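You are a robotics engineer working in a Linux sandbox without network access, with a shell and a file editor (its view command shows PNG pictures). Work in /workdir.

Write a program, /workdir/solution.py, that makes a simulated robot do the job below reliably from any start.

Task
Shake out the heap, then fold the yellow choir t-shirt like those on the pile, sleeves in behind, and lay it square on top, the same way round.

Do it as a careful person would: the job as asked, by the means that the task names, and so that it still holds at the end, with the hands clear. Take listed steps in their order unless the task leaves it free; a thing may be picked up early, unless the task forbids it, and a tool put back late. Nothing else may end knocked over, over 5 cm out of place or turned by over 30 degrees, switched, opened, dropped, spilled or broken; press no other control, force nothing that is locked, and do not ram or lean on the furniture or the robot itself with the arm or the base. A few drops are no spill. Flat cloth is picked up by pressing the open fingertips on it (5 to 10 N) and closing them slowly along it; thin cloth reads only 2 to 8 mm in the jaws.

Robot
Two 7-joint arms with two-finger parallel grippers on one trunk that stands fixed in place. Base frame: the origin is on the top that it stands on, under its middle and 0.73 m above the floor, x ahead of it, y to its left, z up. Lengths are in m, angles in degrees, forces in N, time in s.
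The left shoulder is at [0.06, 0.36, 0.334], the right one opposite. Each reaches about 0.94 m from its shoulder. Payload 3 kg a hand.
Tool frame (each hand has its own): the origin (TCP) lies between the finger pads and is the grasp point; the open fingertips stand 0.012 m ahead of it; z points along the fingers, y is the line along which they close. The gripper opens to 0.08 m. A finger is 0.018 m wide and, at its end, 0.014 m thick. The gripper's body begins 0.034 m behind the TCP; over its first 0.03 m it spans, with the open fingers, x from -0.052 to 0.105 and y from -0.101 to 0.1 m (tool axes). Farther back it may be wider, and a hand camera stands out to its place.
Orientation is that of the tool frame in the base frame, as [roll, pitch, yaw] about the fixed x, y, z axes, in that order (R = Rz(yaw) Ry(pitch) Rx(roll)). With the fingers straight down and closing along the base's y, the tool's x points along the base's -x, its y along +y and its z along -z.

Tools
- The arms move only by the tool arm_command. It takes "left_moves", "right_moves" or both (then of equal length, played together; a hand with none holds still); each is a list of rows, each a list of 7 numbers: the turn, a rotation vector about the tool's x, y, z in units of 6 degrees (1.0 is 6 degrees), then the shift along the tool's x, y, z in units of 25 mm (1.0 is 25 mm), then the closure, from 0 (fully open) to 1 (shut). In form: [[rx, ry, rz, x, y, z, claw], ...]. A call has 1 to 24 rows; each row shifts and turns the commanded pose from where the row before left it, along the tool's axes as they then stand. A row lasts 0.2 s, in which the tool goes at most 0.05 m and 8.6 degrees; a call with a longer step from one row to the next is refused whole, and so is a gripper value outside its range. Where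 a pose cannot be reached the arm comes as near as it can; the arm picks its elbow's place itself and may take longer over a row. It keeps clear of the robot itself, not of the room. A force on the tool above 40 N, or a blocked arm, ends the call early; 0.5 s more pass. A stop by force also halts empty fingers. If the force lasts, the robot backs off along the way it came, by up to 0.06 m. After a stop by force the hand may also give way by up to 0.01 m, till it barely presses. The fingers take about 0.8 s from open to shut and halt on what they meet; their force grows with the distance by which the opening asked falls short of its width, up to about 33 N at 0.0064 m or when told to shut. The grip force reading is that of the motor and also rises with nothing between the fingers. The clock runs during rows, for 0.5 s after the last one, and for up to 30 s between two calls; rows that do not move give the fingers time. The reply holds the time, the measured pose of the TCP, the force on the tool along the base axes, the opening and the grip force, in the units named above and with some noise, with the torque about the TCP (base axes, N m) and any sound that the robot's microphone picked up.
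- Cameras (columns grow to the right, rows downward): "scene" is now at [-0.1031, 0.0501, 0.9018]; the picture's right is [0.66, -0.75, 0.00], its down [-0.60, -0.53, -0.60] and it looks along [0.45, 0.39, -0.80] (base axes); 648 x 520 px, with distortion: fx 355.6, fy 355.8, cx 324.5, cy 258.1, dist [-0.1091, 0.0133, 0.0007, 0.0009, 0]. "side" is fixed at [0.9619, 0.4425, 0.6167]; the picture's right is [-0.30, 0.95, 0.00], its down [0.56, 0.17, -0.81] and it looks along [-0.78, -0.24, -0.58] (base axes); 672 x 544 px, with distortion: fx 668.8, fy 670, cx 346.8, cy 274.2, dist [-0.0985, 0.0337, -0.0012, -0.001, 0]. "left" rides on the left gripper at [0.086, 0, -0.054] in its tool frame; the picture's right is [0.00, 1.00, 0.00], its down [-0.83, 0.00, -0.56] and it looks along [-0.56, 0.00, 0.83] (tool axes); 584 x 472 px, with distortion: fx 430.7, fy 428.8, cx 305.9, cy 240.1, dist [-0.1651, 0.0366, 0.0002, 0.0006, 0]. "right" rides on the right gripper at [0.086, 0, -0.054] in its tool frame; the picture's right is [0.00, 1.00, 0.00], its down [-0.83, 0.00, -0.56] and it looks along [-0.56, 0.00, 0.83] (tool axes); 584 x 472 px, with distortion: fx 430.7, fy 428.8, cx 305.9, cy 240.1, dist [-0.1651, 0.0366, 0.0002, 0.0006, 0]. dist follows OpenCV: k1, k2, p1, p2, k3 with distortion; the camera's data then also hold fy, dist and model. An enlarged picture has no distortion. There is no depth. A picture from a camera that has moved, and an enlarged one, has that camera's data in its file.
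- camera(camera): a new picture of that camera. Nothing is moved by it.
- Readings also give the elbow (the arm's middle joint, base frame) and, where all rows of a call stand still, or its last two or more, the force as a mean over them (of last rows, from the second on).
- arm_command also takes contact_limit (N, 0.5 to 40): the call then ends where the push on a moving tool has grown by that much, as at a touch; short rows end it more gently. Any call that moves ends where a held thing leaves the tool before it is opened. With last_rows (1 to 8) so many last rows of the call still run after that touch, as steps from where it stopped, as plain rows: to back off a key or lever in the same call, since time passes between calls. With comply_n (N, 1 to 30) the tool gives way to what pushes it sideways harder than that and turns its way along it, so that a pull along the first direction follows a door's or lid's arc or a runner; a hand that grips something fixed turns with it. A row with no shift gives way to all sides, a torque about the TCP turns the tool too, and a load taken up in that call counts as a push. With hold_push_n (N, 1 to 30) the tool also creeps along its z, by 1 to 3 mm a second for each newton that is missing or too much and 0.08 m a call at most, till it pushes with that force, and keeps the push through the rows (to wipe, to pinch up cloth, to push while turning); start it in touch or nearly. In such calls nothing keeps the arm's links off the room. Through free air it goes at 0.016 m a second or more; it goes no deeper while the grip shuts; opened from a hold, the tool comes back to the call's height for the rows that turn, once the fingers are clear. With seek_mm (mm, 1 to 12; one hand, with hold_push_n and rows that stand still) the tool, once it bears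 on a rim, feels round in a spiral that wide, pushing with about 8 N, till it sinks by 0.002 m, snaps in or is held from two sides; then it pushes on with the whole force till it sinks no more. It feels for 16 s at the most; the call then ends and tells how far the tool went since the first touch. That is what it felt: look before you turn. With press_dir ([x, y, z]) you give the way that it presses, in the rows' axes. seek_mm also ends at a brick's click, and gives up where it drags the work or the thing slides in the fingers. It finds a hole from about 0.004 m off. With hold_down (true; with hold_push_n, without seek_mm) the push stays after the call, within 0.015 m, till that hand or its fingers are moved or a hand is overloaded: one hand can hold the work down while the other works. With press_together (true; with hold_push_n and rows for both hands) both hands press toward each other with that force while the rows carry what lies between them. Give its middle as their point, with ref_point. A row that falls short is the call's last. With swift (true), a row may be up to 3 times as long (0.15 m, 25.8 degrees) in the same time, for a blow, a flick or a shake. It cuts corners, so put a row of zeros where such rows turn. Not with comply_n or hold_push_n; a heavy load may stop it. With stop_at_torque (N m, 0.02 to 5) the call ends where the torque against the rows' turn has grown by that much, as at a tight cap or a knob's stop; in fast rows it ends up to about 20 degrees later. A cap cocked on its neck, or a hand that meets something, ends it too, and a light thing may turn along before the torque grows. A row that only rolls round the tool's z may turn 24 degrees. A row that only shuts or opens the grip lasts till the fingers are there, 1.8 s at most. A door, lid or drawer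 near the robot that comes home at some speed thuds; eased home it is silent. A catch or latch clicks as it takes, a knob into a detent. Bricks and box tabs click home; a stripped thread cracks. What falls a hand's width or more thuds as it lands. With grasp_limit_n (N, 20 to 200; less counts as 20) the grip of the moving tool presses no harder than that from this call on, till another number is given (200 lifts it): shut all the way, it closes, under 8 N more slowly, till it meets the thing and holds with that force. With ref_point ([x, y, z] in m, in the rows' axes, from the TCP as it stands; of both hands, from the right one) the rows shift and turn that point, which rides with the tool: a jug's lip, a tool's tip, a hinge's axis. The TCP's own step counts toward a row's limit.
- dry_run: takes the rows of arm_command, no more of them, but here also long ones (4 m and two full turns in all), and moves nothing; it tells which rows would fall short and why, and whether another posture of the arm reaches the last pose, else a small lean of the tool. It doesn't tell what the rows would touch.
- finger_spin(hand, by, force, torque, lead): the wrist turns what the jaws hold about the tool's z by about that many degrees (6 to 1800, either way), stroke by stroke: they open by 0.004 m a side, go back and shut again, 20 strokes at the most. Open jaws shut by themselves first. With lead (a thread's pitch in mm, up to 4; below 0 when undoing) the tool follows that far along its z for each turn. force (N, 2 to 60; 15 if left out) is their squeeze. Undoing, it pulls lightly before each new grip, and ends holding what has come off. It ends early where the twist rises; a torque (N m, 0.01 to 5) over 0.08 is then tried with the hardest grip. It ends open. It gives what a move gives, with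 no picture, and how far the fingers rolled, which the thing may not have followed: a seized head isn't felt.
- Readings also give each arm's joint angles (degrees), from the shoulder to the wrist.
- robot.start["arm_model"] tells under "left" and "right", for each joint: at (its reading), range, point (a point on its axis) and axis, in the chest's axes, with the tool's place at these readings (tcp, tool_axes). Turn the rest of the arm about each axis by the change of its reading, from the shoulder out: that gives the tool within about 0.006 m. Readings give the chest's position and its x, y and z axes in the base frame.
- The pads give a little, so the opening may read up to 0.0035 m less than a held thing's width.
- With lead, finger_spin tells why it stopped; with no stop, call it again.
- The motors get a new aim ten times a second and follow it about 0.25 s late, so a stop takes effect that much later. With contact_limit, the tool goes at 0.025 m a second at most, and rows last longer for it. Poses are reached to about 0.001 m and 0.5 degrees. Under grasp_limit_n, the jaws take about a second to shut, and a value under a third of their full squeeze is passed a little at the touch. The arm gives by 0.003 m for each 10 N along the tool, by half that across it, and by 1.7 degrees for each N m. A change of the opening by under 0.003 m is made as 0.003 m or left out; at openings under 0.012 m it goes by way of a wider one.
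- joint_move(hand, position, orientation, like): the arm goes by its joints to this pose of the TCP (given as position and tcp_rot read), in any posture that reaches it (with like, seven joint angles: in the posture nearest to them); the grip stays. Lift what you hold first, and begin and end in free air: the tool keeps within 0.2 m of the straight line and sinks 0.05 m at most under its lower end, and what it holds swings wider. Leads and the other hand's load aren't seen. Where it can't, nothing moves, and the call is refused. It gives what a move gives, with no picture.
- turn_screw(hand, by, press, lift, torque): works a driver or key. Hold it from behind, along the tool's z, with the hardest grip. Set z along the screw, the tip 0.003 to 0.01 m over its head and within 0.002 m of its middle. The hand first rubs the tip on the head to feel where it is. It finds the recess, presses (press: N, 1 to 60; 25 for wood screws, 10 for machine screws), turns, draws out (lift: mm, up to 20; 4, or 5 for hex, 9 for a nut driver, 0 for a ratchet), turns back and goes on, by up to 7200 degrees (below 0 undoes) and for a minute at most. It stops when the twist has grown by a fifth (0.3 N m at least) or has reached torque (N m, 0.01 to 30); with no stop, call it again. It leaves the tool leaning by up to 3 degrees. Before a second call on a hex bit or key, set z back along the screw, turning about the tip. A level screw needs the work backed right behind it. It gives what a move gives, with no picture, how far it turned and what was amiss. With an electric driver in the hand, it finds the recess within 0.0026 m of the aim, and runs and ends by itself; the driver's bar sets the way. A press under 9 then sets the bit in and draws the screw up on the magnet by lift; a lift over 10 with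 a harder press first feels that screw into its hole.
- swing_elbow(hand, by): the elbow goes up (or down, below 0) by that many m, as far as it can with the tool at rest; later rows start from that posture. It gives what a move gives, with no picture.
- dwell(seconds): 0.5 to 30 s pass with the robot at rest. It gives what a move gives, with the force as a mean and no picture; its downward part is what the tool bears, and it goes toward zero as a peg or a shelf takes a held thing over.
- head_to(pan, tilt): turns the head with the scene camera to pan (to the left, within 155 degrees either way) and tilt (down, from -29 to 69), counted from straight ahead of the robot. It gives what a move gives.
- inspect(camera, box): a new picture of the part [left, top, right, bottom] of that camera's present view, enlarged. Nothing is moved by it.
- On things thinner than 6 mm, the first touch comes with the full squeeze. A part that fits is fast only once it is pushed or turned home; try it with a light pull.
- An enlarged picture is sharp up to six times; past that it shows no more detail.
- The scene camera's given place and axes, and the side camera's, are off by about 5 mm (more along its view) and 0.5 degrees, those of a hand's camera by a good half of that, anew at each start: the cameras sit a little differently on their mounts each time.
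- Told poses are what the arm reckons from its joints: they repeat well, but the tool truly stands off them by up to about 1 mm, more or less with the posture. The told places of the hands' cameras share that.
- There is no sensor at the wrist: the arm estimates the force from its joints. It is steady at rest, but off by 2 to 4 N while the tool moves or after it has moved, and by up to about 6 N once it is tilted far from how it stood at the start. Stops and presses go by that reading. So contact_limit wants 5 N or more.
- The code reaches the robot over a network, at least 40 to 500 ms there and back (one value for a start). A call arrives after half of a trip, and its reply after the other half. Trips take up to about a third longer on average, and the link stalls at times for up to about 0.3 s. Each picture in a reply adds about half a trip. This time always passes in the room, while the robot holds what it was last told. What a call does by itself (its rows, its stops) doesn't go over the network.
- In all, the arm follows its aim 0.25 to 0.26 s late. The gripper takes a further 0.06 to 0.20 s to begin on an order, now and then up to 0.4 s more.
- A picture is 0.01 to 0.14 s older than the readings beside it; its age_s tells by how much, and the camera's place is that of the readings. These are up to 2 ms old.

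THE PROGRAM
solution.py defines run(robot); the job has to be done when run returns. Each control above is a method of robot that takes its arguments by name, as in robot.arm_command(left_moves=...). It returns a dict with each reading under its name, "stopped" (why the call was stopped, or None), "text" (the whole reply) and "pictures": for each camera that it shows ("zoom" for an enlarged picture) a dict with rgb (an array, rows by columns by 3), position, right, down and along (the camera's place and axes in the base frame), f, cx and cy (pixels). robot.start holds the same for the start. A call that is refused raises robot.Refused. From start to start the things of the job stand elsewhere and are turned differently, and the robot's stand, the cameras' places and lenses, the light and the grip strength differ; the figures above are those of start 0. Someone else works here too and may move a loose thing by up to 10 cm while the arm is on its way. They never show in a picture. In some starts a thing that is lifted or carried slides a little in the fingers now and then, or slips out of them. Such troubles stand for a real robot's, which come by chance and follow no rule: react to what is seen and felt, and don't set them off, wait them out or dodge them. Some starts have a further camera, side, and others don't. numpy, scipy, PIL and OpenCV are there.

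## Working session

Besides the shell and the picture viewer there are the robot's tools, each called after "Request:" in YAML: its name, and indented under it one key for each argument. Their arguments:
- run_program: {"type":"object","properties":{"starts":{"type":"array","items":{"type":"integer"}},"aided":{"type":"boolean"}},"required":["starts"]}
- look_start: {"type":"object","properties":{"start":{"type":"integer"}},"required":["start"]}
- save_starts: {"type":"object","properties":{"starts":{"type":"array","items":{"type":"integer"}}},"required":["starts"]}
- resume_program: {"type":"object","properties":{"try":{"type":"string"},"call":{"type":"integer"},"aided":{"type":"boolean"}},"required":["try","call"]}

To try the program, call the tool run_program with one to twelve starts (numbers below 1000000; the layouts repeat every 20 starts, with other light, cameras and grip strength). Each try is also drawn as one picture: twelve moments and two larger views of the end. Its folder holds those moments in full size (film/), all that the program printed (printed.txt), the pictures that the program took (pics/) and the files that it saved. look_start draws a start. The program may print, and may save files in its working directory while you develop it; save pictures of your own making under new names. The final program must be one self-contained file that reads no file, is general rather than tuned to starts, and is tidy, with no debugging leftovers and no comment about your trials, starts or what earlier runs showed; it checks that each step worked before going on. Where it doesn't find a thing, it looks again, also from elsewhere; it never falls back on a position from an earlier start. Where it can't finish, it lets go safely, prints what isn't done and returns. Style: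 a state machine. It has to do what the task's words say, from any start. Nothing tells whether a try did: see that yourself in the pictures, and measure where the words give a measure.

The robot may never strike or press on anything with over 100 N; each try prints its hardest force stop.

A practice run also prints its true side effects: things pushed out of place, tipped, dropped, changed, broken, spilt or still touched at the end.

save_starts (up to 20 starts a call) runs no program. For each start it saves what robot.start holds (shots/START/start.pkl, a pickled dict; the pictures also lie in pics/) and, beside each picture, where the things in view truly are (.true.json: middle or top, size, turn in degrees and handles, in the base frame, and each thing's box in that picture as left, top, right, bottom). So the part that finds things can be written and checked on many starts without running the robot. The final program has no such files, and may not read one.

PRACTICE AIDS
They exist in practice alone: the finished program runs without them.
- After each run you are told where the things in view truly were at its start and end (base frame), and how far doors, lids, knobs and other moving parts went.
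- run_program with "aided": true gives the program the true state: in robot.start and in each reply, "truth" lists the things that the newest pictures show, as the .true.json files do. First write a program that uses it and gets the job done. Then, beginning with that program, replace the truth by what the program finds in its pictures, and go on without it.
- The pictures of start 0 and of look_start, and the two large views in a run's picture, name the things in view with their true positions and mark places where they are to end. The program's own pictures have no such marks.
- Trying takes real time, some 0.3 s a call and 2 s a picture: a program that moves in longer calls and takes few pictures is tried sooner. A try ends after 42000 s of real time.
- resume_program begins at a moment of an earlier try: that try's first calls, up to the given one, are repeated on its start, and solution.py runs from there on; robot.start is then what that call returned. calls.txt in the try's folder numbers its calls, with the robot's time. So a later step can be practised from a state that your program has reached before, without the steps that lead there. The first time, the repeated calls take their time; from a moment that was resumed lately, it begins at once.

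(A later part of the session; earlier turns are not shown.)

```bash
cd /workdir; sed -n 420,1100p dev/sol.py
```

```text
            paths[hand] = [spot._replace(point=spot.point + rock * ((k + 1) % 2), gap=gap)
                           for k, gap in enumerate(steps)]
        self.play(paths)

    def shake(self, times):
        dips = [0.09, 0.09, 0, 0] * times
        self.play({hand: [self.spot[hand]._replace(point=self.point(hand) - [0, 0, dip])
                          for dip in dips] for hand in self.holding}, swift=True)

    def let_go(self, hands, gap=0.035):
        self.holding -= set(hands)
        self.jiggle({hand: [max(gap, self.spot[hand].gap)] * 2 for hand in hands})

    def park(self, hands=HANDS):
        """Takes empty hands up and out of the way, and untwists an arm whose elbow has wandered."""
        rest = {LEFT: to((0.44, 0.27), 0.28, yaw=-90, lean=(0, 0), gap=0.04),
                RIGHT: to((0.42, -0.55), 0.25, yaw=90, lean=(0, 0), gap=0.04)}
        ways = {hand: [to(self.point(hand), max(self.point(hand)[2] + 0.04, 0.15)), rest[hand]]
                for hand in hands if norm(self.point(hand) - rest[hand]["point"]) > 0.02}
        if ways:
            self.move(SWIFT, **ways)
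        for hand in hands:
            if abs(self.reading[f"{hand}_joint angles"][2]) > 60:
                self.untwist(hand)

    def untwist(self, hand):
        spot = self.spot[hand]
        side = 1 if hand == RIGHT else -1
        azimuth = heading(spot.point[:2] - SHOULDER_OF[hand])
        try:
            self.reading = self.robot.joint_move(
                hand=hand, position=spot.point.tolist(),
                orientation=rotations(hand, [spot])[0].as_euler("xyz", degrees=True).tolist(),
                like=[side * azimuth, 0, 0, 130, 0, 50, side * (azimuth - spot.yaw)])
        except self.robot.Refused:
            return
        self.spot[hand] = self.measured(hand, spot.gap)


# ---------------------------------------------------------------- the job


class Pinch(NamedTuple):
    """Where and how to pinch; `inward` is the way to move on after a miss."""
    place: np.ndarray
    yaw: float
    inward: np.ndarray
    gap: float = 0.034
    layers: int = 1
    lean: tuple = (0.0, 0.0)


def closing_along(direction, near):
    return wrapped(heading(direction) - 90, near, 180)


def corner_pinch(hand, tip, inward):
    return Pinch(tip + 0.009 * inward, closing_along(inward, 0.75 * YAW_MIDDLE[hand]), inward)


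class Job:
    """The state machine: each state is a method that returns the next one, or None at the end."""

    def __init__(self, robot):
        self.robot = robot
        self.arms = Arms(robot)
        self.head = None
        self.shift = np.zeros(2)  # the scene camera's error on the table
        self.view = None
        self.pile = None
        self.table_edge = None
        self.shirt = None
        self.holds = {}  # (u, v) of each hand's hold
        self.print_up = False
        self.relays = 0
        self.done = False

    def run(self):
        state, deadline = self.survey, self.arms.reading["time_s"] + TIME_LIMIT
        troubles = 0
        while state and self.arms.reading["time_s"] < deadline and troubles < 25:
            try:
                state = self.step(state)
            except (Trouble, self.robot.Refused) as trouble:
                print(f"{state.__name__}: {trouble}")
                state, troubles = self.recover, troubles + 1
        if not self.done:
            self.give_up()

    def step(self, state):
        return state()

    # ---- looking

    def picture(self, camera):
        return self.robot.camera(camera=camera)["pictures"][camera]

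    def turn_head(self, pan, tilt):
        if self.head != (pan, tilt):
            self.robot.head_to(pan=pan, tilt=tilt)
            self.head = (pan, tilt)

    def look(self):
        """Views the work area; tells whether the shirt is in it."""
        self.turn_head(*WORK_HEAD)
        picture = self.robot.inspect(camera="scene", box=WORK_BOX)["pictures"]["zoom"]
        self.view = View(picture, WORK_AREA, shift=self.shift)
        columns = self.view.bare.any(0)
        ends = self.view.points[-1 - self.view.bare[::-1].argmax(0), 0, 0][columns]
        if len(ends) > 100:
            self.table_edge = float(np.percentile(ends, 80))
        self.view.leave_out(self.pile, (0.018, 0.04))
        return self.view.keep_largest()

    def search_views(self):
        """Pictures of the whole table from ever other places."""
        for pan, place in ((40, (0.42, 0.62)), (40, (0.52, 0.0)), (0, (0.44, 0.3)), (-40, None)):
            if place:
                self.arms.move(SWIFT, left=[to(place, 0.33, yaw=-45, lean=(0, 0))])
            self.turn_head(pan, 54)
            yield self.picture("scene")

    def close_up(self, hand, place, half, height=0.003):
        return View(self.picture(hand), (place - half, place + half), height)

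    def look_at_pile(self, height):
        """Views the pile from above with the left hand's camera."""
        over = self.pile.origin + (0.04, -0.05)
        self.arms.move(SWIFT, left=[to(over, 0.30, yaw=-90, lean=(0, -28))])
        return self.close_up(LEFT, self.pile.origin, 0.26, height)

    def flat_frame(self):
        """Where the shirt is laid out: between the robot, the pile and the table's edge."""
        corners = self.pile.at(PILE_HALF * [(-1, -1), (-1, 1)])
        top = min(0.03, corners[:, 1].min() - 0.045)
        return Frame((self.table_edge - 0.212 - 0.21 * top, top), -78)

    def on_table(self, place, inward):
        """The place, moved inward until it is clear of the table's edge."""
        over = place[0] - (self.table_edge - 0.018)
        return place + inward * max(over, 0) / max(-inward[0], 0.5)

    # ---- pinching

    def pinch(self, **pinches):
        """Takes up flat cloth with one hand or both; a hand that misses tries again wider."""
        arms = self.arms
        arms.move(SWIFT, **{hand: [to(p.place, max(arms.point(hand)[2], HOVER_Z) * 0.3 + 0.7 * HOVER_Z,
                                      yaw=p.yaw, lean=p.lean, gap=p.gap), to(p.place, HOVER_Z)]
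                            for hand, p in pinches.items()})
        pinches = self.aimed(pinches)
        for _ in range(3):
            self.press_and_close(pinches)
            arms.holding |= {hand for hand, p in pinches.items()
                             if arms.gap(hand) > (p.layers - 0.6) * LAYER}
            pinches = {hand: p._replace(place=p.place + 0.006 * p.inward,
                                        gap=min(p.gap + 0.014, 0.07))
                       for hand, p in pinches.items() if hand not in arms.holding}
            if not pinches:
                return
            arms.move(**{hand: [to(arms.point(hand), 0.028), to(gap=p.gap), to(p.place, 0.04)]
                         for hand, p in pinches.items()})
        raise Trouble("the fingers found no hold")

    def aimed(self, pinches):
        """The pinches, corrected by what the hands' cameras see below them."""
        shifts = {}
        for hand, p in pinches.items():
            close_up = self.close_up(hand, p.place, 0.064)
            shifts[hand], agreement = self.view.offset_to(close_up)
            if agreement < 0.75:
                raise Trouble("the shirt is no longer where it was seen")
        self.shift += np.mean(list(shifts.values()), 0)
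        return {hand: p._replace(place=p.place + shifts[hand]) for hand, p in pinches.items()}

    def press_and_close(self, pinches):
        arms = self.arms
        free = {hand: arms.push(hand) for hand in pinches}
        ways = {}
        for hand, p in pinches.items():
            tilt = norm(p.lean + bow(hand, np.r_[p.place, 0], p.yaw))
            z = TOUCH_Z + 0.007 * np.sin(np.radians(tilt)) + 0.0007 * (p.layers - 1)
            ways[hand] = [to(p.place, 0.034, gap=p.gap), to(p.place, z + 0.005), to(p.place, z)]
        arms.move(**ways)
        rows = int(np.ceil(max(p.gap for p in pinches.values()) / 0.009))
        paths = {}
        for hand, p in pinches.items():
            spot = arms.spot[hand]
            ease = np.clip((arms.push(hand) - free[hand] - 7) / ARM_STIFFNESS, -0.002, 0.008)
            rock = Frame((0, 0), p.yaw).along * 0.0012
            paths[hand] = [spot._replace(point=spot.point + np.r_[rock * (k % 2), ease],
                                         gap=p.gap * max(1 - k / rows, 0))
                           for k in range(1, rows + 3)]
            paths[hand] += [spot._replace(point=spot.point + [0, 0, 0.025], gap=0.0)]
        arms.play(paths)

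    # ---- states

    def survey(self):
        """Finds the pile and which way round it lies."""
        for picture in self.first_views():
            view = View(picture, WHOLE_TABLE, PILE_TOP - 0.006)
            fits = [find_pile(view, view.points[piece].mean(0), 0, 180, 0.06)
                    for piece in pieces(view.cloth, 0.015)[:2]]
            pile, seen = max(fits, key=lambda fit: fit[1], default=(None, 0))
            notes = print_place(view, pile, PILE_HALF) if seen > 0.55 else None
            if notes is not None:
                self.pile = pile if notes[1] > 0 else Frame(pile.origin, pile.angle + 180)
                self.view = View(picture, WHOLE_TABLE, 0.03)
                self.view.leave_out(self.pile, (0.025, 0.025))
                return self.take_heap if self.view.keep_largest() else self.search
        print("Not done: no pile of folded shirts was found.")
        return None

    def first_views(self):
        if "scene" in self.robot.start["pictures"]:
            yield self.robot.start["pictures"]["scene"]
        self.arms.park()
        yield from self.search_views()

    def search(self):
        """Looks all over the table for the shirt; where there is none, it lies on the pile."""
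        self.arms.park()
        for picture in self.search_views():
            self.view = View(picture, WHOLE_TABLE, 0.02)
            self.view.leave_out(self.pile, (0.025, 0.025))
            if self.view.keep_largest():
                return self.take_heap
        return self.check

    def take_heap(self):
        """The left hand takes the heap by its top, or a flat heap by what it feels."""
        arms = self.arms
        place = self.view.points[self.view.cloth].mean(0)
        arms.park([RIGHT])
        self.turn_head(*WORK_HEAD)
        for _ in range(3):
            yaw = wrapped(heading(place - SHOULDER_OF[LEFT]) - 60)
            arms.move(SWIFT, left=[to(place, 0.21, yaw=yaw, gap=0.056,
                                      lean=25 * Frame((0, 0), yaw).along)])
            view = self.close_up(LEFT, place, 0.24, 0.03)
            view.leave_out(self.pile, (0.025, 0.025))
            if not view.keep_largest():
                return self.search
            depth = cv2.distanceTransform(view.cloth.astype(np.uint8), cv2.DIST_L2, 3)
            place, earlier = view.points[np.unravel_index(depth.argmax(), depth.shape)], place
            if norm(place - earlier) < 0.06:
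                break
        arms.move(BRISK, left=[to(place, 0.12, lean=(0, 0))])
        for z in (0.056, TOUCH_Z) if view.area < 0.04 else (TOUCH_Z,):
            if self.grab(place, z):
                arms.move(BRISK, left=[to(place, 0.36)])
                return self.hang
        raise Trouble("the heap was missed")

    def grab(self, place, z):
        """Sinks the open left hand to a height, or till it meets something, and shuts it."""
        arms = self.arms
        arms.move(left=[to(place, max(z, 0.056), gap=0.056)])
        if z < 0.056:
            arms.move(left=[to(place, z - 0.002)], contact_limit=8)
        arms.jiggle({LEFT: np.r_[np.linspace(0.045, 0, 5), 0]})
        arms.move(left=[to(place, arms.point(LEFT)[2] + 0.04)])
        if arms.gap(LEFT) > 0.4 * LAYER:
            arms.holding.add(LEFT)
        return LEFT in arms.holding

    def hang(self):
        """Shakes the shirt from one hand and draws it onto the table, its lowest corner trailing."""
        arms = self.arms
        hand, = arms.holding
        self.turn_head(*WORK_HEAD)
        top = np.array([0.41, -0.05, 0.60])
        arms.move(BRISK, **{hand: [to(top, top[2], yaw=YAW_MIDDLE[hand], lean=(0, 0))]})
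        arms.shake(2)
        length = self.hanging_length(top)
        if hand == RIGHT and length > 0.38:
            arms.move(right=[to(top, length + 0.02), to((top[0], -0.09 - length), 0.12)])
            return self.take_second_corner
        run = min(0.27, length - 0.04)
        end = top[:2] - (0, run + 0.02)
        arms.move(**{hand: [to(top, length + 0.02), to(end, length - run), to(end, 0.07)]})
        arms.let_go([hand])
        arms.park([hand])
        if not self.look():
            return self.search
        self.pinch(right=corner_pinch(RIGHT, *self.view.tip(np.array([0, 1.0]))))
        return self.hang

    def hanging_length(self, top):
        drops, sides = np.meshgrid(np.arange(0, 0.54, CELL), np.arange(-0.16, 0.12, CELL),
                                   indexing="ij")
        cloth, _, _ = classify(self.picture("scene"), top + np.dstack([0 * drops, sides, -drops]))
        found = pieces(morph(cloth, cv2.MORPH_CLOSE, 9), 0.003)
        return float(np.clip(drops[found[0]].max(), 0.2, 0.5)) if found else 0.35

    def take_second_corner(self):
        if not self.look():
            raise Trouble("the trailing shirt is not to be seen")
        self.pinch(left=corner_pinch(LEFT, *self.view.tip(np.array([0, 1.0]))))
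        return self.spread

    def spread(self):
        """Shakes the shirt between two opposite corners and draws it in over the table's edge."""
        arms = self.arms
        half = min(norm(arms.point(LEFT) - arms.point(RIGHT)) + 0.015, 0.47) / 2
        edge, middle = self.table_edge, -0.18

        def both(*way):
            return {hand: [to((x, middle + side * width), z, yaw=YAW_MIDDLE[hand])
                           for x, z, width in way] for hand, side in zip(HANDS, (1, -1))}

        arms.move(BRISK, **both((0.5, 0.42, half - 0.02), (edge + 0.055, 0.42, half)))
        arms.shake(1)
        way = both((edge + 0.075, 0.13, half), (edge - 0.095, 0.09, half))
        arms.move(left=way[LEFT] + [to((0.22, middle + half - 0.07), 0.06)],
                  right=way[RIGHT] + [to((0.36, middle - half - 0.04), 0.07)])
        arms.let_go([LEFT])
        arms.park([LEFT])
        return self.take_shoulder

    def take_shoulder(self):
        """If the right hand holds a hem corner, the left one takes the shoulder of the same side."""
        arms = self.arms
        if not self.look():
            raise Trouble("the spread shirt is not to be seen")
        self.fit_shirt()
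        held = self.shirt.local(arms.point(RIGHT))
        if norm(held - HEM_HOLD) > 0.075 or self.seen(0.04, 0.22, -0.01, 0.1) < 0.55:
            arms.let_go([RIGHT])
            return self.take_hem
        pinch = self.shoulder_pinch()
        span = norm(np.r_[pinch.place, TOUCH_Z] - arms.point(RIGHT))
        self.holds = {LEFT: SHOULDER_HOLD,
                      RIGHT: np.array([HEM_HOLD[0], SHOULDER_HOLD[1] + min(span, 0.36)])}
        self.pinch(left=pinch)
        self.relays = 0
        return self.lay

    def fit_shirt(self):
        view = self.view
        self.shirt = view.fit(SHIRT, view.points[view.cloth].mean(0), 0, 180, 0.12)
        chest = Frame(self.shirt.at((0, 0.14)), self.shirt.angle)
        self.print_up = print_place(view, chest, (0.08, 0.06)) is not None

    def seen(self, u0, u1, v0, v1, outline=SHIRT, band=0.009):
        """How well the cloth's edge follows a stretch of the outline."""
        u, v = outline.rim.T
        stretch = (u >= u0) & (u <= u1) & (v >= v0) & (v <= v1)
        return float(self.view.match(outline, self.shirt, band)[stretch].mean())

    def shoulder_pinch(self):
        shirt = self.shirt
        outward = unit(np.array([0.47, -0.88]) @ shirt.axes)
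        place = self.view.edge(shirt.at(SHOULDER_HOLD), outward) - 0.01 * outward
        return Pinch(self.on_table(place, -shirt.across), closing_along(shirt.across, -90), -outward)

    def take_hem(self):
        """The right hand takes what is most like a hem corner."""
        view, shirt = self.view, self.shirt
        cloth = view.points[view.cloth]
        options = []
        for side in (-1, 1):
            corner = shirt.at((side * 0.155, HEM_V))
            outward = unit(np.array([side, 1]) @ shirt.axes)
            nearest = cloth[np.argmin(norm(cloth - corner))]
            tip, inward = view.tip(outward, nearest)
            if norm(tip - SHOULDER_OF[RIGHT]) > 0.25 and norm(tip - self.arms.point(RIGHT)[:2]) > 0.1:
                options.append((norm(tip - corner), tip, inward))
        miss, tip, inward = min(options, key=lambda option: option[0], default=(1, None, None))
        if miss > 0.08:
            tip, inward = view.tip(unit(cloth.mean(0) - self.arms.point(RIGHT)[:2]))
        self.arms.move(right=[to(self.arms.point(RIGHT), max(self.arms.point(RIGHT)[2], 0.15))])
        self.pinch(right=corner_pinch(RIGHT, self.on_table(tip, inward), inward))
        return self.hang

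    def lay(self):
        """Shakes the shirt by one side and lays it print up: outward, or inward, which turns it."""
        arms, flat = self.arms, self.flat_frame()

        def both(*way):
            return {hand: [to(flat.at((u + (u_hold - SHOULDER_HOLD[0]) * sign, v_hold)),
                              z + (u_hold - SHOULDER_HOLD[0]) * (z > 0.1),
                              yaw=flat.angle + 90 + YAW_MIDDLE[hand], lean=(0, 0)) for u, z in way]
                    for hand, (u_hold, v_hold) in self.holds.items()}

        sign = 1 if self.print_up else -1
        arms.move(BRISK, **both((0.06, 0.44)))
        arms.shake(1)
        if self.print_up:
            arms.move(**both((-0.205, 0.40), (-0.19, 0.30), (-0.02, 0.17), (0.128, 0.028)))
        else:
            arms.move(**both((0.25, 0.42), (0.27, 0.14), (0.14, 0.08), (-0.1, 0.04)))
        arms.let_go(HANDS)
        self.relays += 1
        return self.assess

    def assess(self):
        """Looks at the shirt on the table and chooses how to go on."""
        self.arms.park()
        if not self.look():
            return self.search
        if self.view.area < 0.055:
            return self.take_heap
        self.fit_shirt()
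        shirt, flat = self.shirt, self.flat_frame()
        placed = (abs(wrapped(shirt.angle - flat.angle)) < 25
                  and norm(shirt.at((0, 0.22)) - flat.at((0, 0.22))) < 0.08)
        if placed and self.print_up and self.lies_flat() and self.far_sleeve_tucked():
            return self.halve
        takeable = self.seen(0.04, 0.135, -0.01, 0.06) > 0.5 and self.seen(0.0, 0.2, 0.3, 0.5) > 0.35
        if placed and takeable and self.relays < 4:
            return self.take_side
        return self.take_hem

    def lies_flat(self):
        view, shirt = self.view, self.shirt
        body = SHIRT.inside[np.abs(SHIRT.inside[:, 0]) < 0.13]
        body = body[SHIRT.depth(body) > 0.012]
        return (view.read(view.bare, shirt.at(body)).sum() <= 2
                and self.seen(-0.1, 0.1, -0.01, 0.06) > 0.6
                and self.seen(-0.1, 0.1, 0.4, 0.5, band=0.02) > 0.6)

    def far_sleeve_tucked(self):
        sleeve = self.shirt.at([(0.2, 0.1), (0.2, 0.13), (0.19, 0.16), (0.215, 0.12)])
        return self.view.read(self.view.cloth, sleeve).sum() <= 1

    def take_side(self):
        """Takes the flat shirt again by its far shoulder and hem corner."""
        shirt = self.shirt
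        outward = unit(shirt.across + shirt.along)
        tip, _ = self.view.tip(outward, shirt.at(HEM_HOLD))
        hem = Pinch(self.on_table(tip - 0.014 * outward, -shirt.across),
                    closing_along(shirt.across, 90), -outward)
        shoulder = self.shoulder_pinch()
        self.holds = {LEFT: shirt.local(shoulder.place), RIGHT: shirt.local(hem.place)}
        self.pinch(left=shoulder, right=hem)
        return self.lay

    def halve(self):
        """Lifts the shirt by the middle of its sides and lays it down with its lower half behind."""
        arms, view, shirt = self.arms, self.view, self.shirt
        hem = np.mean([shirt.local(view.edge(shirt.at((u, HEM_V)), shirt.along))[1]
                       for u in (-0.1, -0.05, 0.0)])
        fold = (hem + 0.022) / 2
        pinches = {}
        for hand, side, yaw in ((LEFT, 1, -180), (RIGHT, -1, 0)):
            outward = side * shirt.across
            place = view.edge(shirt.at((side * SIDE_U, fold)), outward) - 0.011 * outward
            pinches[hand] = Pinch(self.on_table(place, -outward), closing_along(shirt.along, yaw),
                                  -outward)
        self.pinch(**pinches)
        start = {hand: arms.point(hand)[:2] for hand in HANDS}
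        half, middle = norm(start[LEFT] - start[RIGHT]) / 2, (start[LEFT] + start[RIGHT]) / 2
        end = np.array([self.table_edge - 0.04, min(-0.095, self.flat_frame().origin[1] - 0.15)])

        def both(*way):
            return {hand: [to(Frame(centre, angle).at((side * half, 0)), z, yaw=angle - side * 90)
                           for centre, angle, z in way] for hand, side in zip(HANDS, (1, -1))}

        back = end - (0.24, 0)
        turn = [(middle + (back - middle) * k ** 2, shirt.angle * (1 - k), 0.26)
                for k in np.linspace(0, 1, 5)]
        arms.move(**both(*turn, (end - (0.22, 0), 0, 0.22), (end - (0.12, 0), 0, 0.15),
                         (end, 0, 0.028)))
        arms.let_go(HANDS)
        self.shirt = Frame(end - (fold, 0), 0)
        return self.take_fold

    def take_fold(self):
        """Measures the pile, and pinches all layers at both ends of the side fold."""
        arms = self.arms
        arms.park()
        pile, seen = find_pile(self.look_at_pile(PILE_TOP - 0.008), self.pile.origin,
                               self.pile.angle, 45, 0.12)
        if seen < 0.6:
            return self.survey
        self.pile = pile
        if not self.look():
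            return self.search
        view = self.view
        self.shirt = shirt = view.fit(HALVED, self.shirt.at(HALVED.middle), 0, 20, 0.11)
        fold = np.mean([shirt.local(view.edge(shirt.at((u, 0.22)), shirt.along))[1]
                        for u in (-0.09, -0.06)])
        hem = shirt.local(view.edge(shirt.at((-0.125, 0.022)), -shirt.along))[1]
        if self.seen(-0.08, 0.08, -0.01, 0.03, HALVED) < 0.4 or not 0.2 < fold < 0.245:
            return self.take_heap
        self.holds = {LEFT: np.array([-FOLD_U, fold - 0.013]),
                      RIGHT: np.array([-FOLD_U, np.clip(hem + 0.02, 0.036, 0.06)])}
        self.pinch(left=Pinch(shirt.at(self.holds[LEFT]), shirt.angle - 180, np.zeros(2), 0.046, 3,
                              15 * shirt.along),
                   right=Pinch(shirt.at(self.holds[RIGHT]), shirt.angle + 180, shirt.along, 0.046, 4,
                               -8 * shirt.along))
        self.holds = {hand: hold - (0, fold / 2) for hand, hold in self.holds.items()}
        return self.stack

    def stack(self):
        """Lays the hanging shirt on the pile in an S, which folds both its sides behind."""
        arms = self.arms

        def both(*way):
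            ways = {LEFT: [], RIGHT: []}
            for u, z, slant in way:
                pile = self.pile
                leans = {LEFT: 17 * pile.along, RIGHT: -slant * pile.across}
                for hand, side in zip(HANDS, (-1, 1)):
                    place, yaw = pile.at((u, self.holds[hand][1])), pile.angle + side * 180
                    ways[hand].append(to(place, PILE_TOP + z, yaw=yaw, lean=leans[hand]))
            return ways

        arms.move(**{hand: [to(arms.point(hand), 0.40)] for hand in HANDS})
        arms.move(**both((-0.1, 0.36, 30)))
        pile, seen = find_pile(self.close_up(LEFT, self.pile.origin, 0.26, PILE_TOP - 0.008),
                               self.pile.origin, self.pile.angle, 20, 0.11)
        if seen > 0.5 and norm(pile.origin - self.pile.origin) > 0.02:
            self.pile = pile
        arms.move(SLOW, **both((-0.09, 0.33, 30), (0.065, 0.165, 40), (0.015, 0.082, 35),
                               (-0.065, 0.025, 30)))
        arms.let_go(HANDS)
        arms.move(**both((-0.085, 0.1, 30)))
        return self.check

    def check(self):
        """Sees whether the shirt lies square on the pile, print up; else takes it off again."""
        self.arms.park([RIGHT])
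        view = self.look_at_pile(PILE_TOP + 0.005)
        view.keep_largest()
        over = np.abs(self.pile.local(view.points[view.cloth])) - PILE_HALF
        out = (over.max(1) > 0.018).sum() * CELL ** 2
        notes = print_place(view, self.pile, PILE_HALF)
        if out < 0.0001 and notes is not None and norm(notes - (0, 0.042)) < 0.025:
            self.arms.park([LEFT])
            self.done = True
            print("Done: the shirt lies folded on the pile.")
            return None
        self.arms.move(BRISK, left=[to(self.pile.origin + (0.03, -0.02), 0.14, yaw=-90, lean=(0, 0))])
        if not self.grab(self.arms.point(LEFT)[:2], PILE_TOP):
            raise Trouble("the badly laid shirt was missed")
        self.arms.move(BRISK, left=[to((0.41, 0.12), 0.4)])
        return self.hang

    def recover(self):
        """Goes on with the one hand that still carries the shirt, or puts it down and looks anew."""
        arms = self.arms
        if self.pile is None:
            return self.survey
        high = [hand for hand in HANDS if hand in arms.holding and arms.point(hand)[2] > 0.1]
        free = [hand for hand in HANDS if hand not in high[-1:]]
        arms.let_go(free)
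        if not high:
            return self.assess
        arms.park(free)
        return self.hang

    def give_up(self):
        print("Not done: the shirt does not lie folded on the pile.")
        try:
            self.arms.let_go([hand for hand in HANDS if hand not in sorted(self.arms.holding)[:1]])
            for hand in list(self.arms.holding):
                self.arms.park([other for other in HANDS if other != hand])
                self.arms.move(**{hand: [to((0.38, -0.15), 0.5, lean=(0, 0)), to((0.38, -0.15), 0.08)]})
                self.arms.let_go([hand])
            self.arms.park()
        except (Trouble, self.robot.Refused) as trouble:
            print(f"The hands could not be cleared: {trouble}")


def run(robot):
    Job(robot).run()
```

```bash
cd /workdir; cat dev/wrap.py; cat dev/build.sh; ls dev runs
```

```text
# ================================================================ development wrapper
import time as _time, pickle as _pickle
_LOG, _VIEWS, _T0 = [], [], _time.time()
def _fmt(v):
    if isinstance(v, (np.ndarray, np.floating, float)): return str(np.round(v, 3).tolist())
    return str(v)
def log(*a):
    _LOG.append(" ".join(map(_fmt, a))); open("log.txt", "w").write("\n".join(_LOG) + "\n")
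class Proxy:
    def __init__(s, r): s.r, s.start, s.Refused, s.n, s.t, s.truth = r, r.start, r.Refused, 0, r.start["time_s"], None
    def __getattr__(s, name):
        def call(**k):
            rep = getattr(s.r, name)(**k); s.n += 1; s.t = rep.get("time_s", s.t)
            T = rep.get("truth") or []; T = T if isinstance(T, list) else T["things"]
            T = [t for t in T if t["name"].startswith("yellow")]
            if name in ("camera", "inspect"): s.truth = T[0] if T else None
            if name in ("arm_command", "joint_move"):
                hs = [h for h in HANDS if h + "_moves" in k or k.get("hand") == h]
                odd = [l[:170] for l in rep["text"].split("\n") if any(w in l for w in ("reach", "stopped", "leant", "thud", "touch", "slid"))]
                log(f"  #{s.n} t={s.t:.1f} r={_time.time()-_T0:.0f}", name[0], *[f"| {h[0]}{len(k.get(h+'_moves',''))} {np.round(rep[h+'_position'],3).tolist()} F{rep[h+'_contact_force']} g{rep[h+'_finger_gap']*1000:.1f} e{rep[h+'_elbow'][0]:.2f} q3={rep[h+'_joint angles'][2]:.0f}" for h in hs], *odd)
            return rep
        return call
_init, _fit, _off = View.__init__, View.fit, View.offset_to
def _vinit(self, picture, area, height=0.003, shift=(0.0, 0.0)):
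    _init(self, picture, area, height, shift)
    self.rec = dict(pic=picture, area=area, height=height, shift=np.array(shift), frames=[], marks=[], label=f"#{_P.n} {_P.t:.0f}s {_P.state}", truth=_P.truth, view=self)
    _VIEWS.append(self.rec)
def _vfit(self, outline, *a):
    f = _fit(self, outline, *a); self.rec["frames"].append(f.at(outline.ring)); log("    fit", f.origin, f.angle, "match", float(self.match(outline, f).mean())); return f
def _voff(self, close, **k):
    r = _off(self, close, **k); log("    offset", r[0], "agree", r[1]); close.rec["marks"].append(close.points.mean((0, 1)) + r[0]); return r
View.__init__, View.fit, View.offset_to = _vinit, _vfit, _voff
_count = [0]
def _dump():
    while _VIEWS:
        r = _VIEWS.pop(0); v = r.pop("view"); r["masks"] = (v.cloth, v.bare, v.red); r["pic"] = dict(r["pic"]); r["pic"]["rgb"] = cv2.imencode(".jpg", r["pic"]["rgb"], [1, 96])[1]
        _pickle.dump(r, open(f"v{_count[0]:03d}.pkl", "wb")); _count[0] += 1
class DevJob(Job):
    def step(self, state):
        _P.state = state.__name__; log(f"== {state.__name__} after #{_P.n} t={_P.t:.1f} holding={sorted(self.arms.holding)}")
        if state.__name__ in STOP_AT: self.done = True; return None
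        try: return state()
        except Exception as e:
            log("   TROUBLE", repr(e)); raise
        finally: _dump()
    def look(self):
        r = super().look(); t = _P.truth
        log("    look", r, "area", float(self.view.area), "edge", self.table_edge, "shift", self.shift, *(("truth", t["own_corners"], "neck", t["neck"], "open", t["lies_open"]) if t else ())); return r
    def pinch(self, **p):
        for h, q in p.items(): log("    pinch", h, q.place, "yaw", float(q.yaw)); self.view.rec["marks"].append(q.place)
        return super().pinch(**p)
    def hanging_length(self, top):
        r = super().hanging_length(top); t = _P.truth; log("    length", r, *((t["own_corners"],) if t else ())); return r
    def seen(self, *a, **k):
        r = super().seen(*a, **k); log("    seen", a[:4], r); return r
    def fit_shirt(self):
        super().fit_shirt(); log("    print_up", self.print_up, "red", int(self.view.red.sum()), "right at", self.shirt.local(self.arms.point(RIGHT)))
STOP_AT = ()
TIME_LIMIT = 260.0
def run(robot):
    global _P
    _P = Proxy(robot); _P.state = "start"
    job = DevJob(_P); job.run(); log("END done", job.done, "t", _P.t, "real", _time.time() - _T0)
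    return job
#!/bin/sh
cd /workdir; cat dev/sol.py dev/wrap.py "$@" > solution.py; python3 -c "import ast;ast.parse(open('/workdir/solution.py').read())"
dev:
build.sh
cloth.py
collide.py
draw.py
e1.py
e2.py
e3.py
e4.py
e5.py
e6.py
free.py
heaps
jit.py
kin.py
lg.py
lib0.py
lib1.py
m_scene0.png
m_scene1.png
m_side0.png
m_side1.png
matplotlib_free.py
mock.py
mock0.py
mrun.py
render.py
sheet.py
sol.py
v.png
v2.png
vis.py
wrap.py

runs:
002_start0
003_start1
003_start10
003_start12
003_start13
003_start15
003_start18
003_start19
003_start2
003_start3
003_start5
003_start6
003_start7
004_start0
004_start1
004_start2
004_start3
004_start6
004_start8
005_start0
005_start1
005_start2
005_start3
005_start6
005_start8
006_start0
007_start1
008_start0
008_start1
008_start2
008_start3
008_start6
008_start8
```

```bash
cd /workdir/dev; cat kin.py; cat collide.py | head -80; cat mrun.py; cat sheet.py
```

```text
import pickle, numpy as np
from scipy.spatial.transform import Rotation as Rot
S0=pickle.load(open('/workdir/shots/0/start.pkl','rb'))
def rod(a,t):
    x,y,z=a; c,s=np.cos(t),np.sin(t); C=1-c
    return np.array([[c+x*x*C,x*y*C-z*s,x*z*C+y*s],[y*x*C+z*s,c+y*y*C,y*z*C-x*s],[z*x*C-y*s,z*y*C+x*s,c+z*z*C]])
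class Arm:
    def __init__(s,h,start=S0):
        m=start['arm_model'][h]; s.h=h
        s.q0=np.radians(m['at']); s.lim=np.radians(m['range'])
        s.pt=np.array(m['point'])+[0,0,0.334]; s.ax=np.array(m['axis'],float); s.ax/=np.linalg.norm(s.ax,axis=1)[:,None]
        s.tcp=np.array(m['tcp'])+[0,0,0.334]; s.R0=Rot.from_euler('xyz',start[h+'_tcp_rot'],degrees=True).as_matrix()
        s.q=s.q0.copy()
    def fk(s,q):
        R=np.eye(3); t=np.zeros(3); P=[];A=[]
        for i in range(7):
            P.append(R@s.pt[i]+t); A.append(R@s.ax[i])
            Ri=rod(s.ax[i],q[i]-s.q0[i]); t=t+R@(s.pt[i]-Ri@s.pt[i]); R=R@Ri
        return R@s.tcp+t,R@s.R0,np.array(P),np.array(A)
    def ik(s,p,R,q=None,it=30,null=0.02):
        q=(s.q if q is None else q).copy()
        for k in range(it):
            x,M,P,A=s.fk(q)
            e=np.r_[p-x,0.3*Rot.from_matrix(R@M.T).as_rotvec()]
            J=np.vstack([np.cross(A,x-P).T,0.3*A.T])
            mid=s.lim.mean(1); half=(s.lim[:,1]-s.lim[:,0])/2
            u=(q-mid)/half
            w=np.ones(7)
            for _ in range(3):
                Jw=J*w; Ji=Jw.T@np.linalg.inv(Jw@Jw.T+2e-5*np.eye(6))
                dq=w*(Ji@e)
                if k<3:
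                    g=-u**5*3; g[2]-=q[2]*1.0; g[4]-=q[4]*0.2
                    dq+=w*((np.eye(7)-Ji@Jw)@(g*null*w))
                bad=((q+dq>s.lim[:,1])|(q+dq<s.lim[:,0]))&(w>0.5)
                if not bad.any(): break
                w[bad]=0.01
            m=np.abs(dq).max()
            if m>0.2: dq*=0.2/m
            q=np.clip(q+dq,s.lim[:,0],s.lim[:,1])
            if k>=3 and np.abs(e).max()<1e-4: break
        x,M,P,A=s.fk(q)
        return q,np.linalg.norm(p-x),np.degrees(Rot.from_matrix(R@M.T).magnitude()),P
import numpy as np
def capsules(a,q=None):
    x,M,P,A=a.fk(a.q if q is None else q); sh,el,wr=P[0],P[3],P[4]; sg=-1 if a.h=='left' else 1
    fa=A[4]*np.sign(A[4]@(wr-el)); side=A[5]*sg; fl=x-M[:,2]*0.10; top=x-M[:,2]*0.235
    return [([*sh[:2],0.05],sh,0.065),(sh-A[1]*0.055,sh+A[1]*0.055,0.062),(sh,P[2],0.06),(el-A[3]*0.05,el+A[3]*0.05,0.06),(wr-fa*0.38,wr-fa*0.2,0.058),
            (wr-fa*0.2+side*0.04,wr+side*0.07,0.045),(wr,top,0.05),(top,fl,0.045),(x-M[:,2]*0.065-M[:,1]*0.07,x-M[:,2]*0.065+M[:,1]*0.07,0.04),(x-M[:,2]*0.065,x-M[:,2]*0.065+M[:,0]*0.08,0.03),(x,x-M[:,2]*0.04,0.015)]
U=np.linspace(0,1,7)[:,None]
def balls(C): return np.array([np.array(a)*(1-U)+np.array(b)*U for a,b,r in C]),np.array([r for a,b,r in C])
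def clearance(l,r,margin=0.022):
    A,ra=balls(capsules(l)); B,rb=balls(capsules(r))
    D=np.linalg.norm(A[:,None,:,None]-B[None,:,None],axis=-1).min((2,3))-ra[:,None]-rb-margin
    return D.min(),tuple(int(v) for v in np.unravel_index(D.argmin(),D.shape))
import sys,time,os,shutil,io,contextlib,importlib.util,traceback; os.environ['OPENBLAS_NUM_THREADS']='1'; sys.path.insert(0,'/workdir/dev')
from free import *
import cv2; cv2.setNumThreads(1)
def go(spec):
    n,seed,kw=spec; d=f'/tmp/m/r{n}_{seed}'; shutil.rmtree(d,ignore_errors=True); os.makedirs(d); os.chdir(d)
    sp=importlib.util.spec_from_file_location('sol','/workdir/solution.py'); sol=importlib.util.module_from_spec(sp); sp.loader.exec_module(sol)
    kw=dict(kw); sol.TIME_LIMIT=kw.pop('limit',300); flat=kw.pop('flat',None); m=Mock(n,seed,heap=flat is None,**kw)
    if flat is not None:
        ymax=min(0.03,m.pc[1]-0.16); m.c.flat([0.30-0.21*ymax,ymax],-80,up=bool(flat)); m.idle(0.5); sol.DevJob.take_heap=lambda j,f=sol.DevJob.take_heap:f(j) if j.head else j.assess
    m.begin(); t=time.time(); out=io.StringIO()
    say=m.say
    def say2(*a):
        k=len(m.warn); say(*a)
        if len(m.warn)>k: sol.log('   !!',*a)
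    m.say=say2; step=sol.DevJob.step
    def step2(job,state):
        try: pickle.dump((m,{k:v for k,v in job.__dict__.items() if k in('head','shift','table_edge','print_up','relays','holds')},job.pile and (job.pile.origin,job.pile.angle),job.shirt and (job.shirt.origin,job.shirt.angle)),open(f's_{state.__name__}.pkl','wb')) if 0 else 0
        finally: return step(job,state)
    with contextlib.redirect_stdout(out):
        try: sol.run(m)
        except Exception: traceback.print_exc(file=out)
    m.mat=lambda u,v:Free.mat(m,u,v); sc=Free.score(m)
    for k,e in enumerate(([0,0,1.5],[0.7,-1,0.6])): cv2.imwrite(f'x{k} {sc if k==0 else ""}.png',m.view(v3(m.pc,0.05)+e,v3(m.pc,0.05),f=1300,w=310,h=310)[...,::-1])
    st=[l.split()[1] for l in open('log.txt') if l.startswith('==')]
    return f'--- {n},{seed} t={m.t:.0f} real={time.time()-t:.0f} {sc}\n'+' '.join(st)+'\n'+out.getvalue()[-1500:]
if __name__=='__main__':
    kw=eval(sys.argv[2]) if len(sys.argv)>2 else {}
    with Pool(2,maxtasksperchild=1) as p:
        for r in p.imap(go,[(n,s,kw) for n,s in eval(sys.argv[1])]): print(r,flush=True)
import sys,glob,pickle; sys.path.insert(0,'/workdir/dev')
import numpy as np, cv2
from vis import project,tile,save
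def one(f,size=330,area=None):
    r=pickle.load(open(f,'rb')); pic=dict(r['pic']); pic['rgb']=cv2.imdecode(pic['rgb'],1); lo,hi=map(np.array,area or r['area'])
    res=max(hi-lo)/size if max(hi-lo)>0.2 else 0.2/size
    X,Y=np.meshgrid(np.arange(hi[0],lo[0],-res),np.arange(hi[1],lo[1],-res),indexing='ij'); uv=project(pic,np.stack([X-r['shift'][0],Y-r['shift'][1],X*0+r['height']],-1)).astype('f')
    im=np.ascontiguousarray(cv2.remap(pic['rgb'],uv[...,0],uv[...,1],cv2.INTER_LINEAR)); px=lambda P:np.round((hi-np.asarray(P)[...,:2])[...,::-1]/res).astype(np.int32)
    for ring in r['frames']: cv2.polylines(im,[px(ring)],True,(0,255,255),1)
    for p in r['marks']: cv2.circle(im,tuple(px(p).tolist()),4,(255,0,0),2)
    t=r['truth']
    if t and max(hi-lo)>0.2:
        for k,p in enumerate(t['own_corners']+[t['neck']]): cv2.putText(im,'HhSsN'[k],tuple((px(p)+[-4,4]).tolist()),0,0.4,(255,0,255),1)
    return im,r['label'],max(hi-lo)
def sheet(dirs,size=310,cols=6,small=False,first=0,last=999,extra=()):
    ims=[];L=[]
    for d in dirs:
        for f in sorted(glob.glob(d+'/v[0-9]*.pkl'))[first:last]:
            im,l,w=one(f,size)
            if 'survey' in l or (w<0.2 and not small): continue
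            ims.append(im); L.append(d.split('_')[-1].split('/')[-1][-7:]+' '+l)
        for f in sorted(glob.glob(d+'/x*.png')): ims.append(cv2.imread(f)[:size,:size,::-1]); L.append(f.split('/')[-1][1:-4])
    save(tile(ims,cols,L))
if __name__=='__main__':
    a=[x for x in sys.argv[1:] if '=' not in x]; k={x.split('=')[0]:eval(x.split('=')[1]) for x in sys.argv[1:] if '=' in x}; sheet(a,**k)
```

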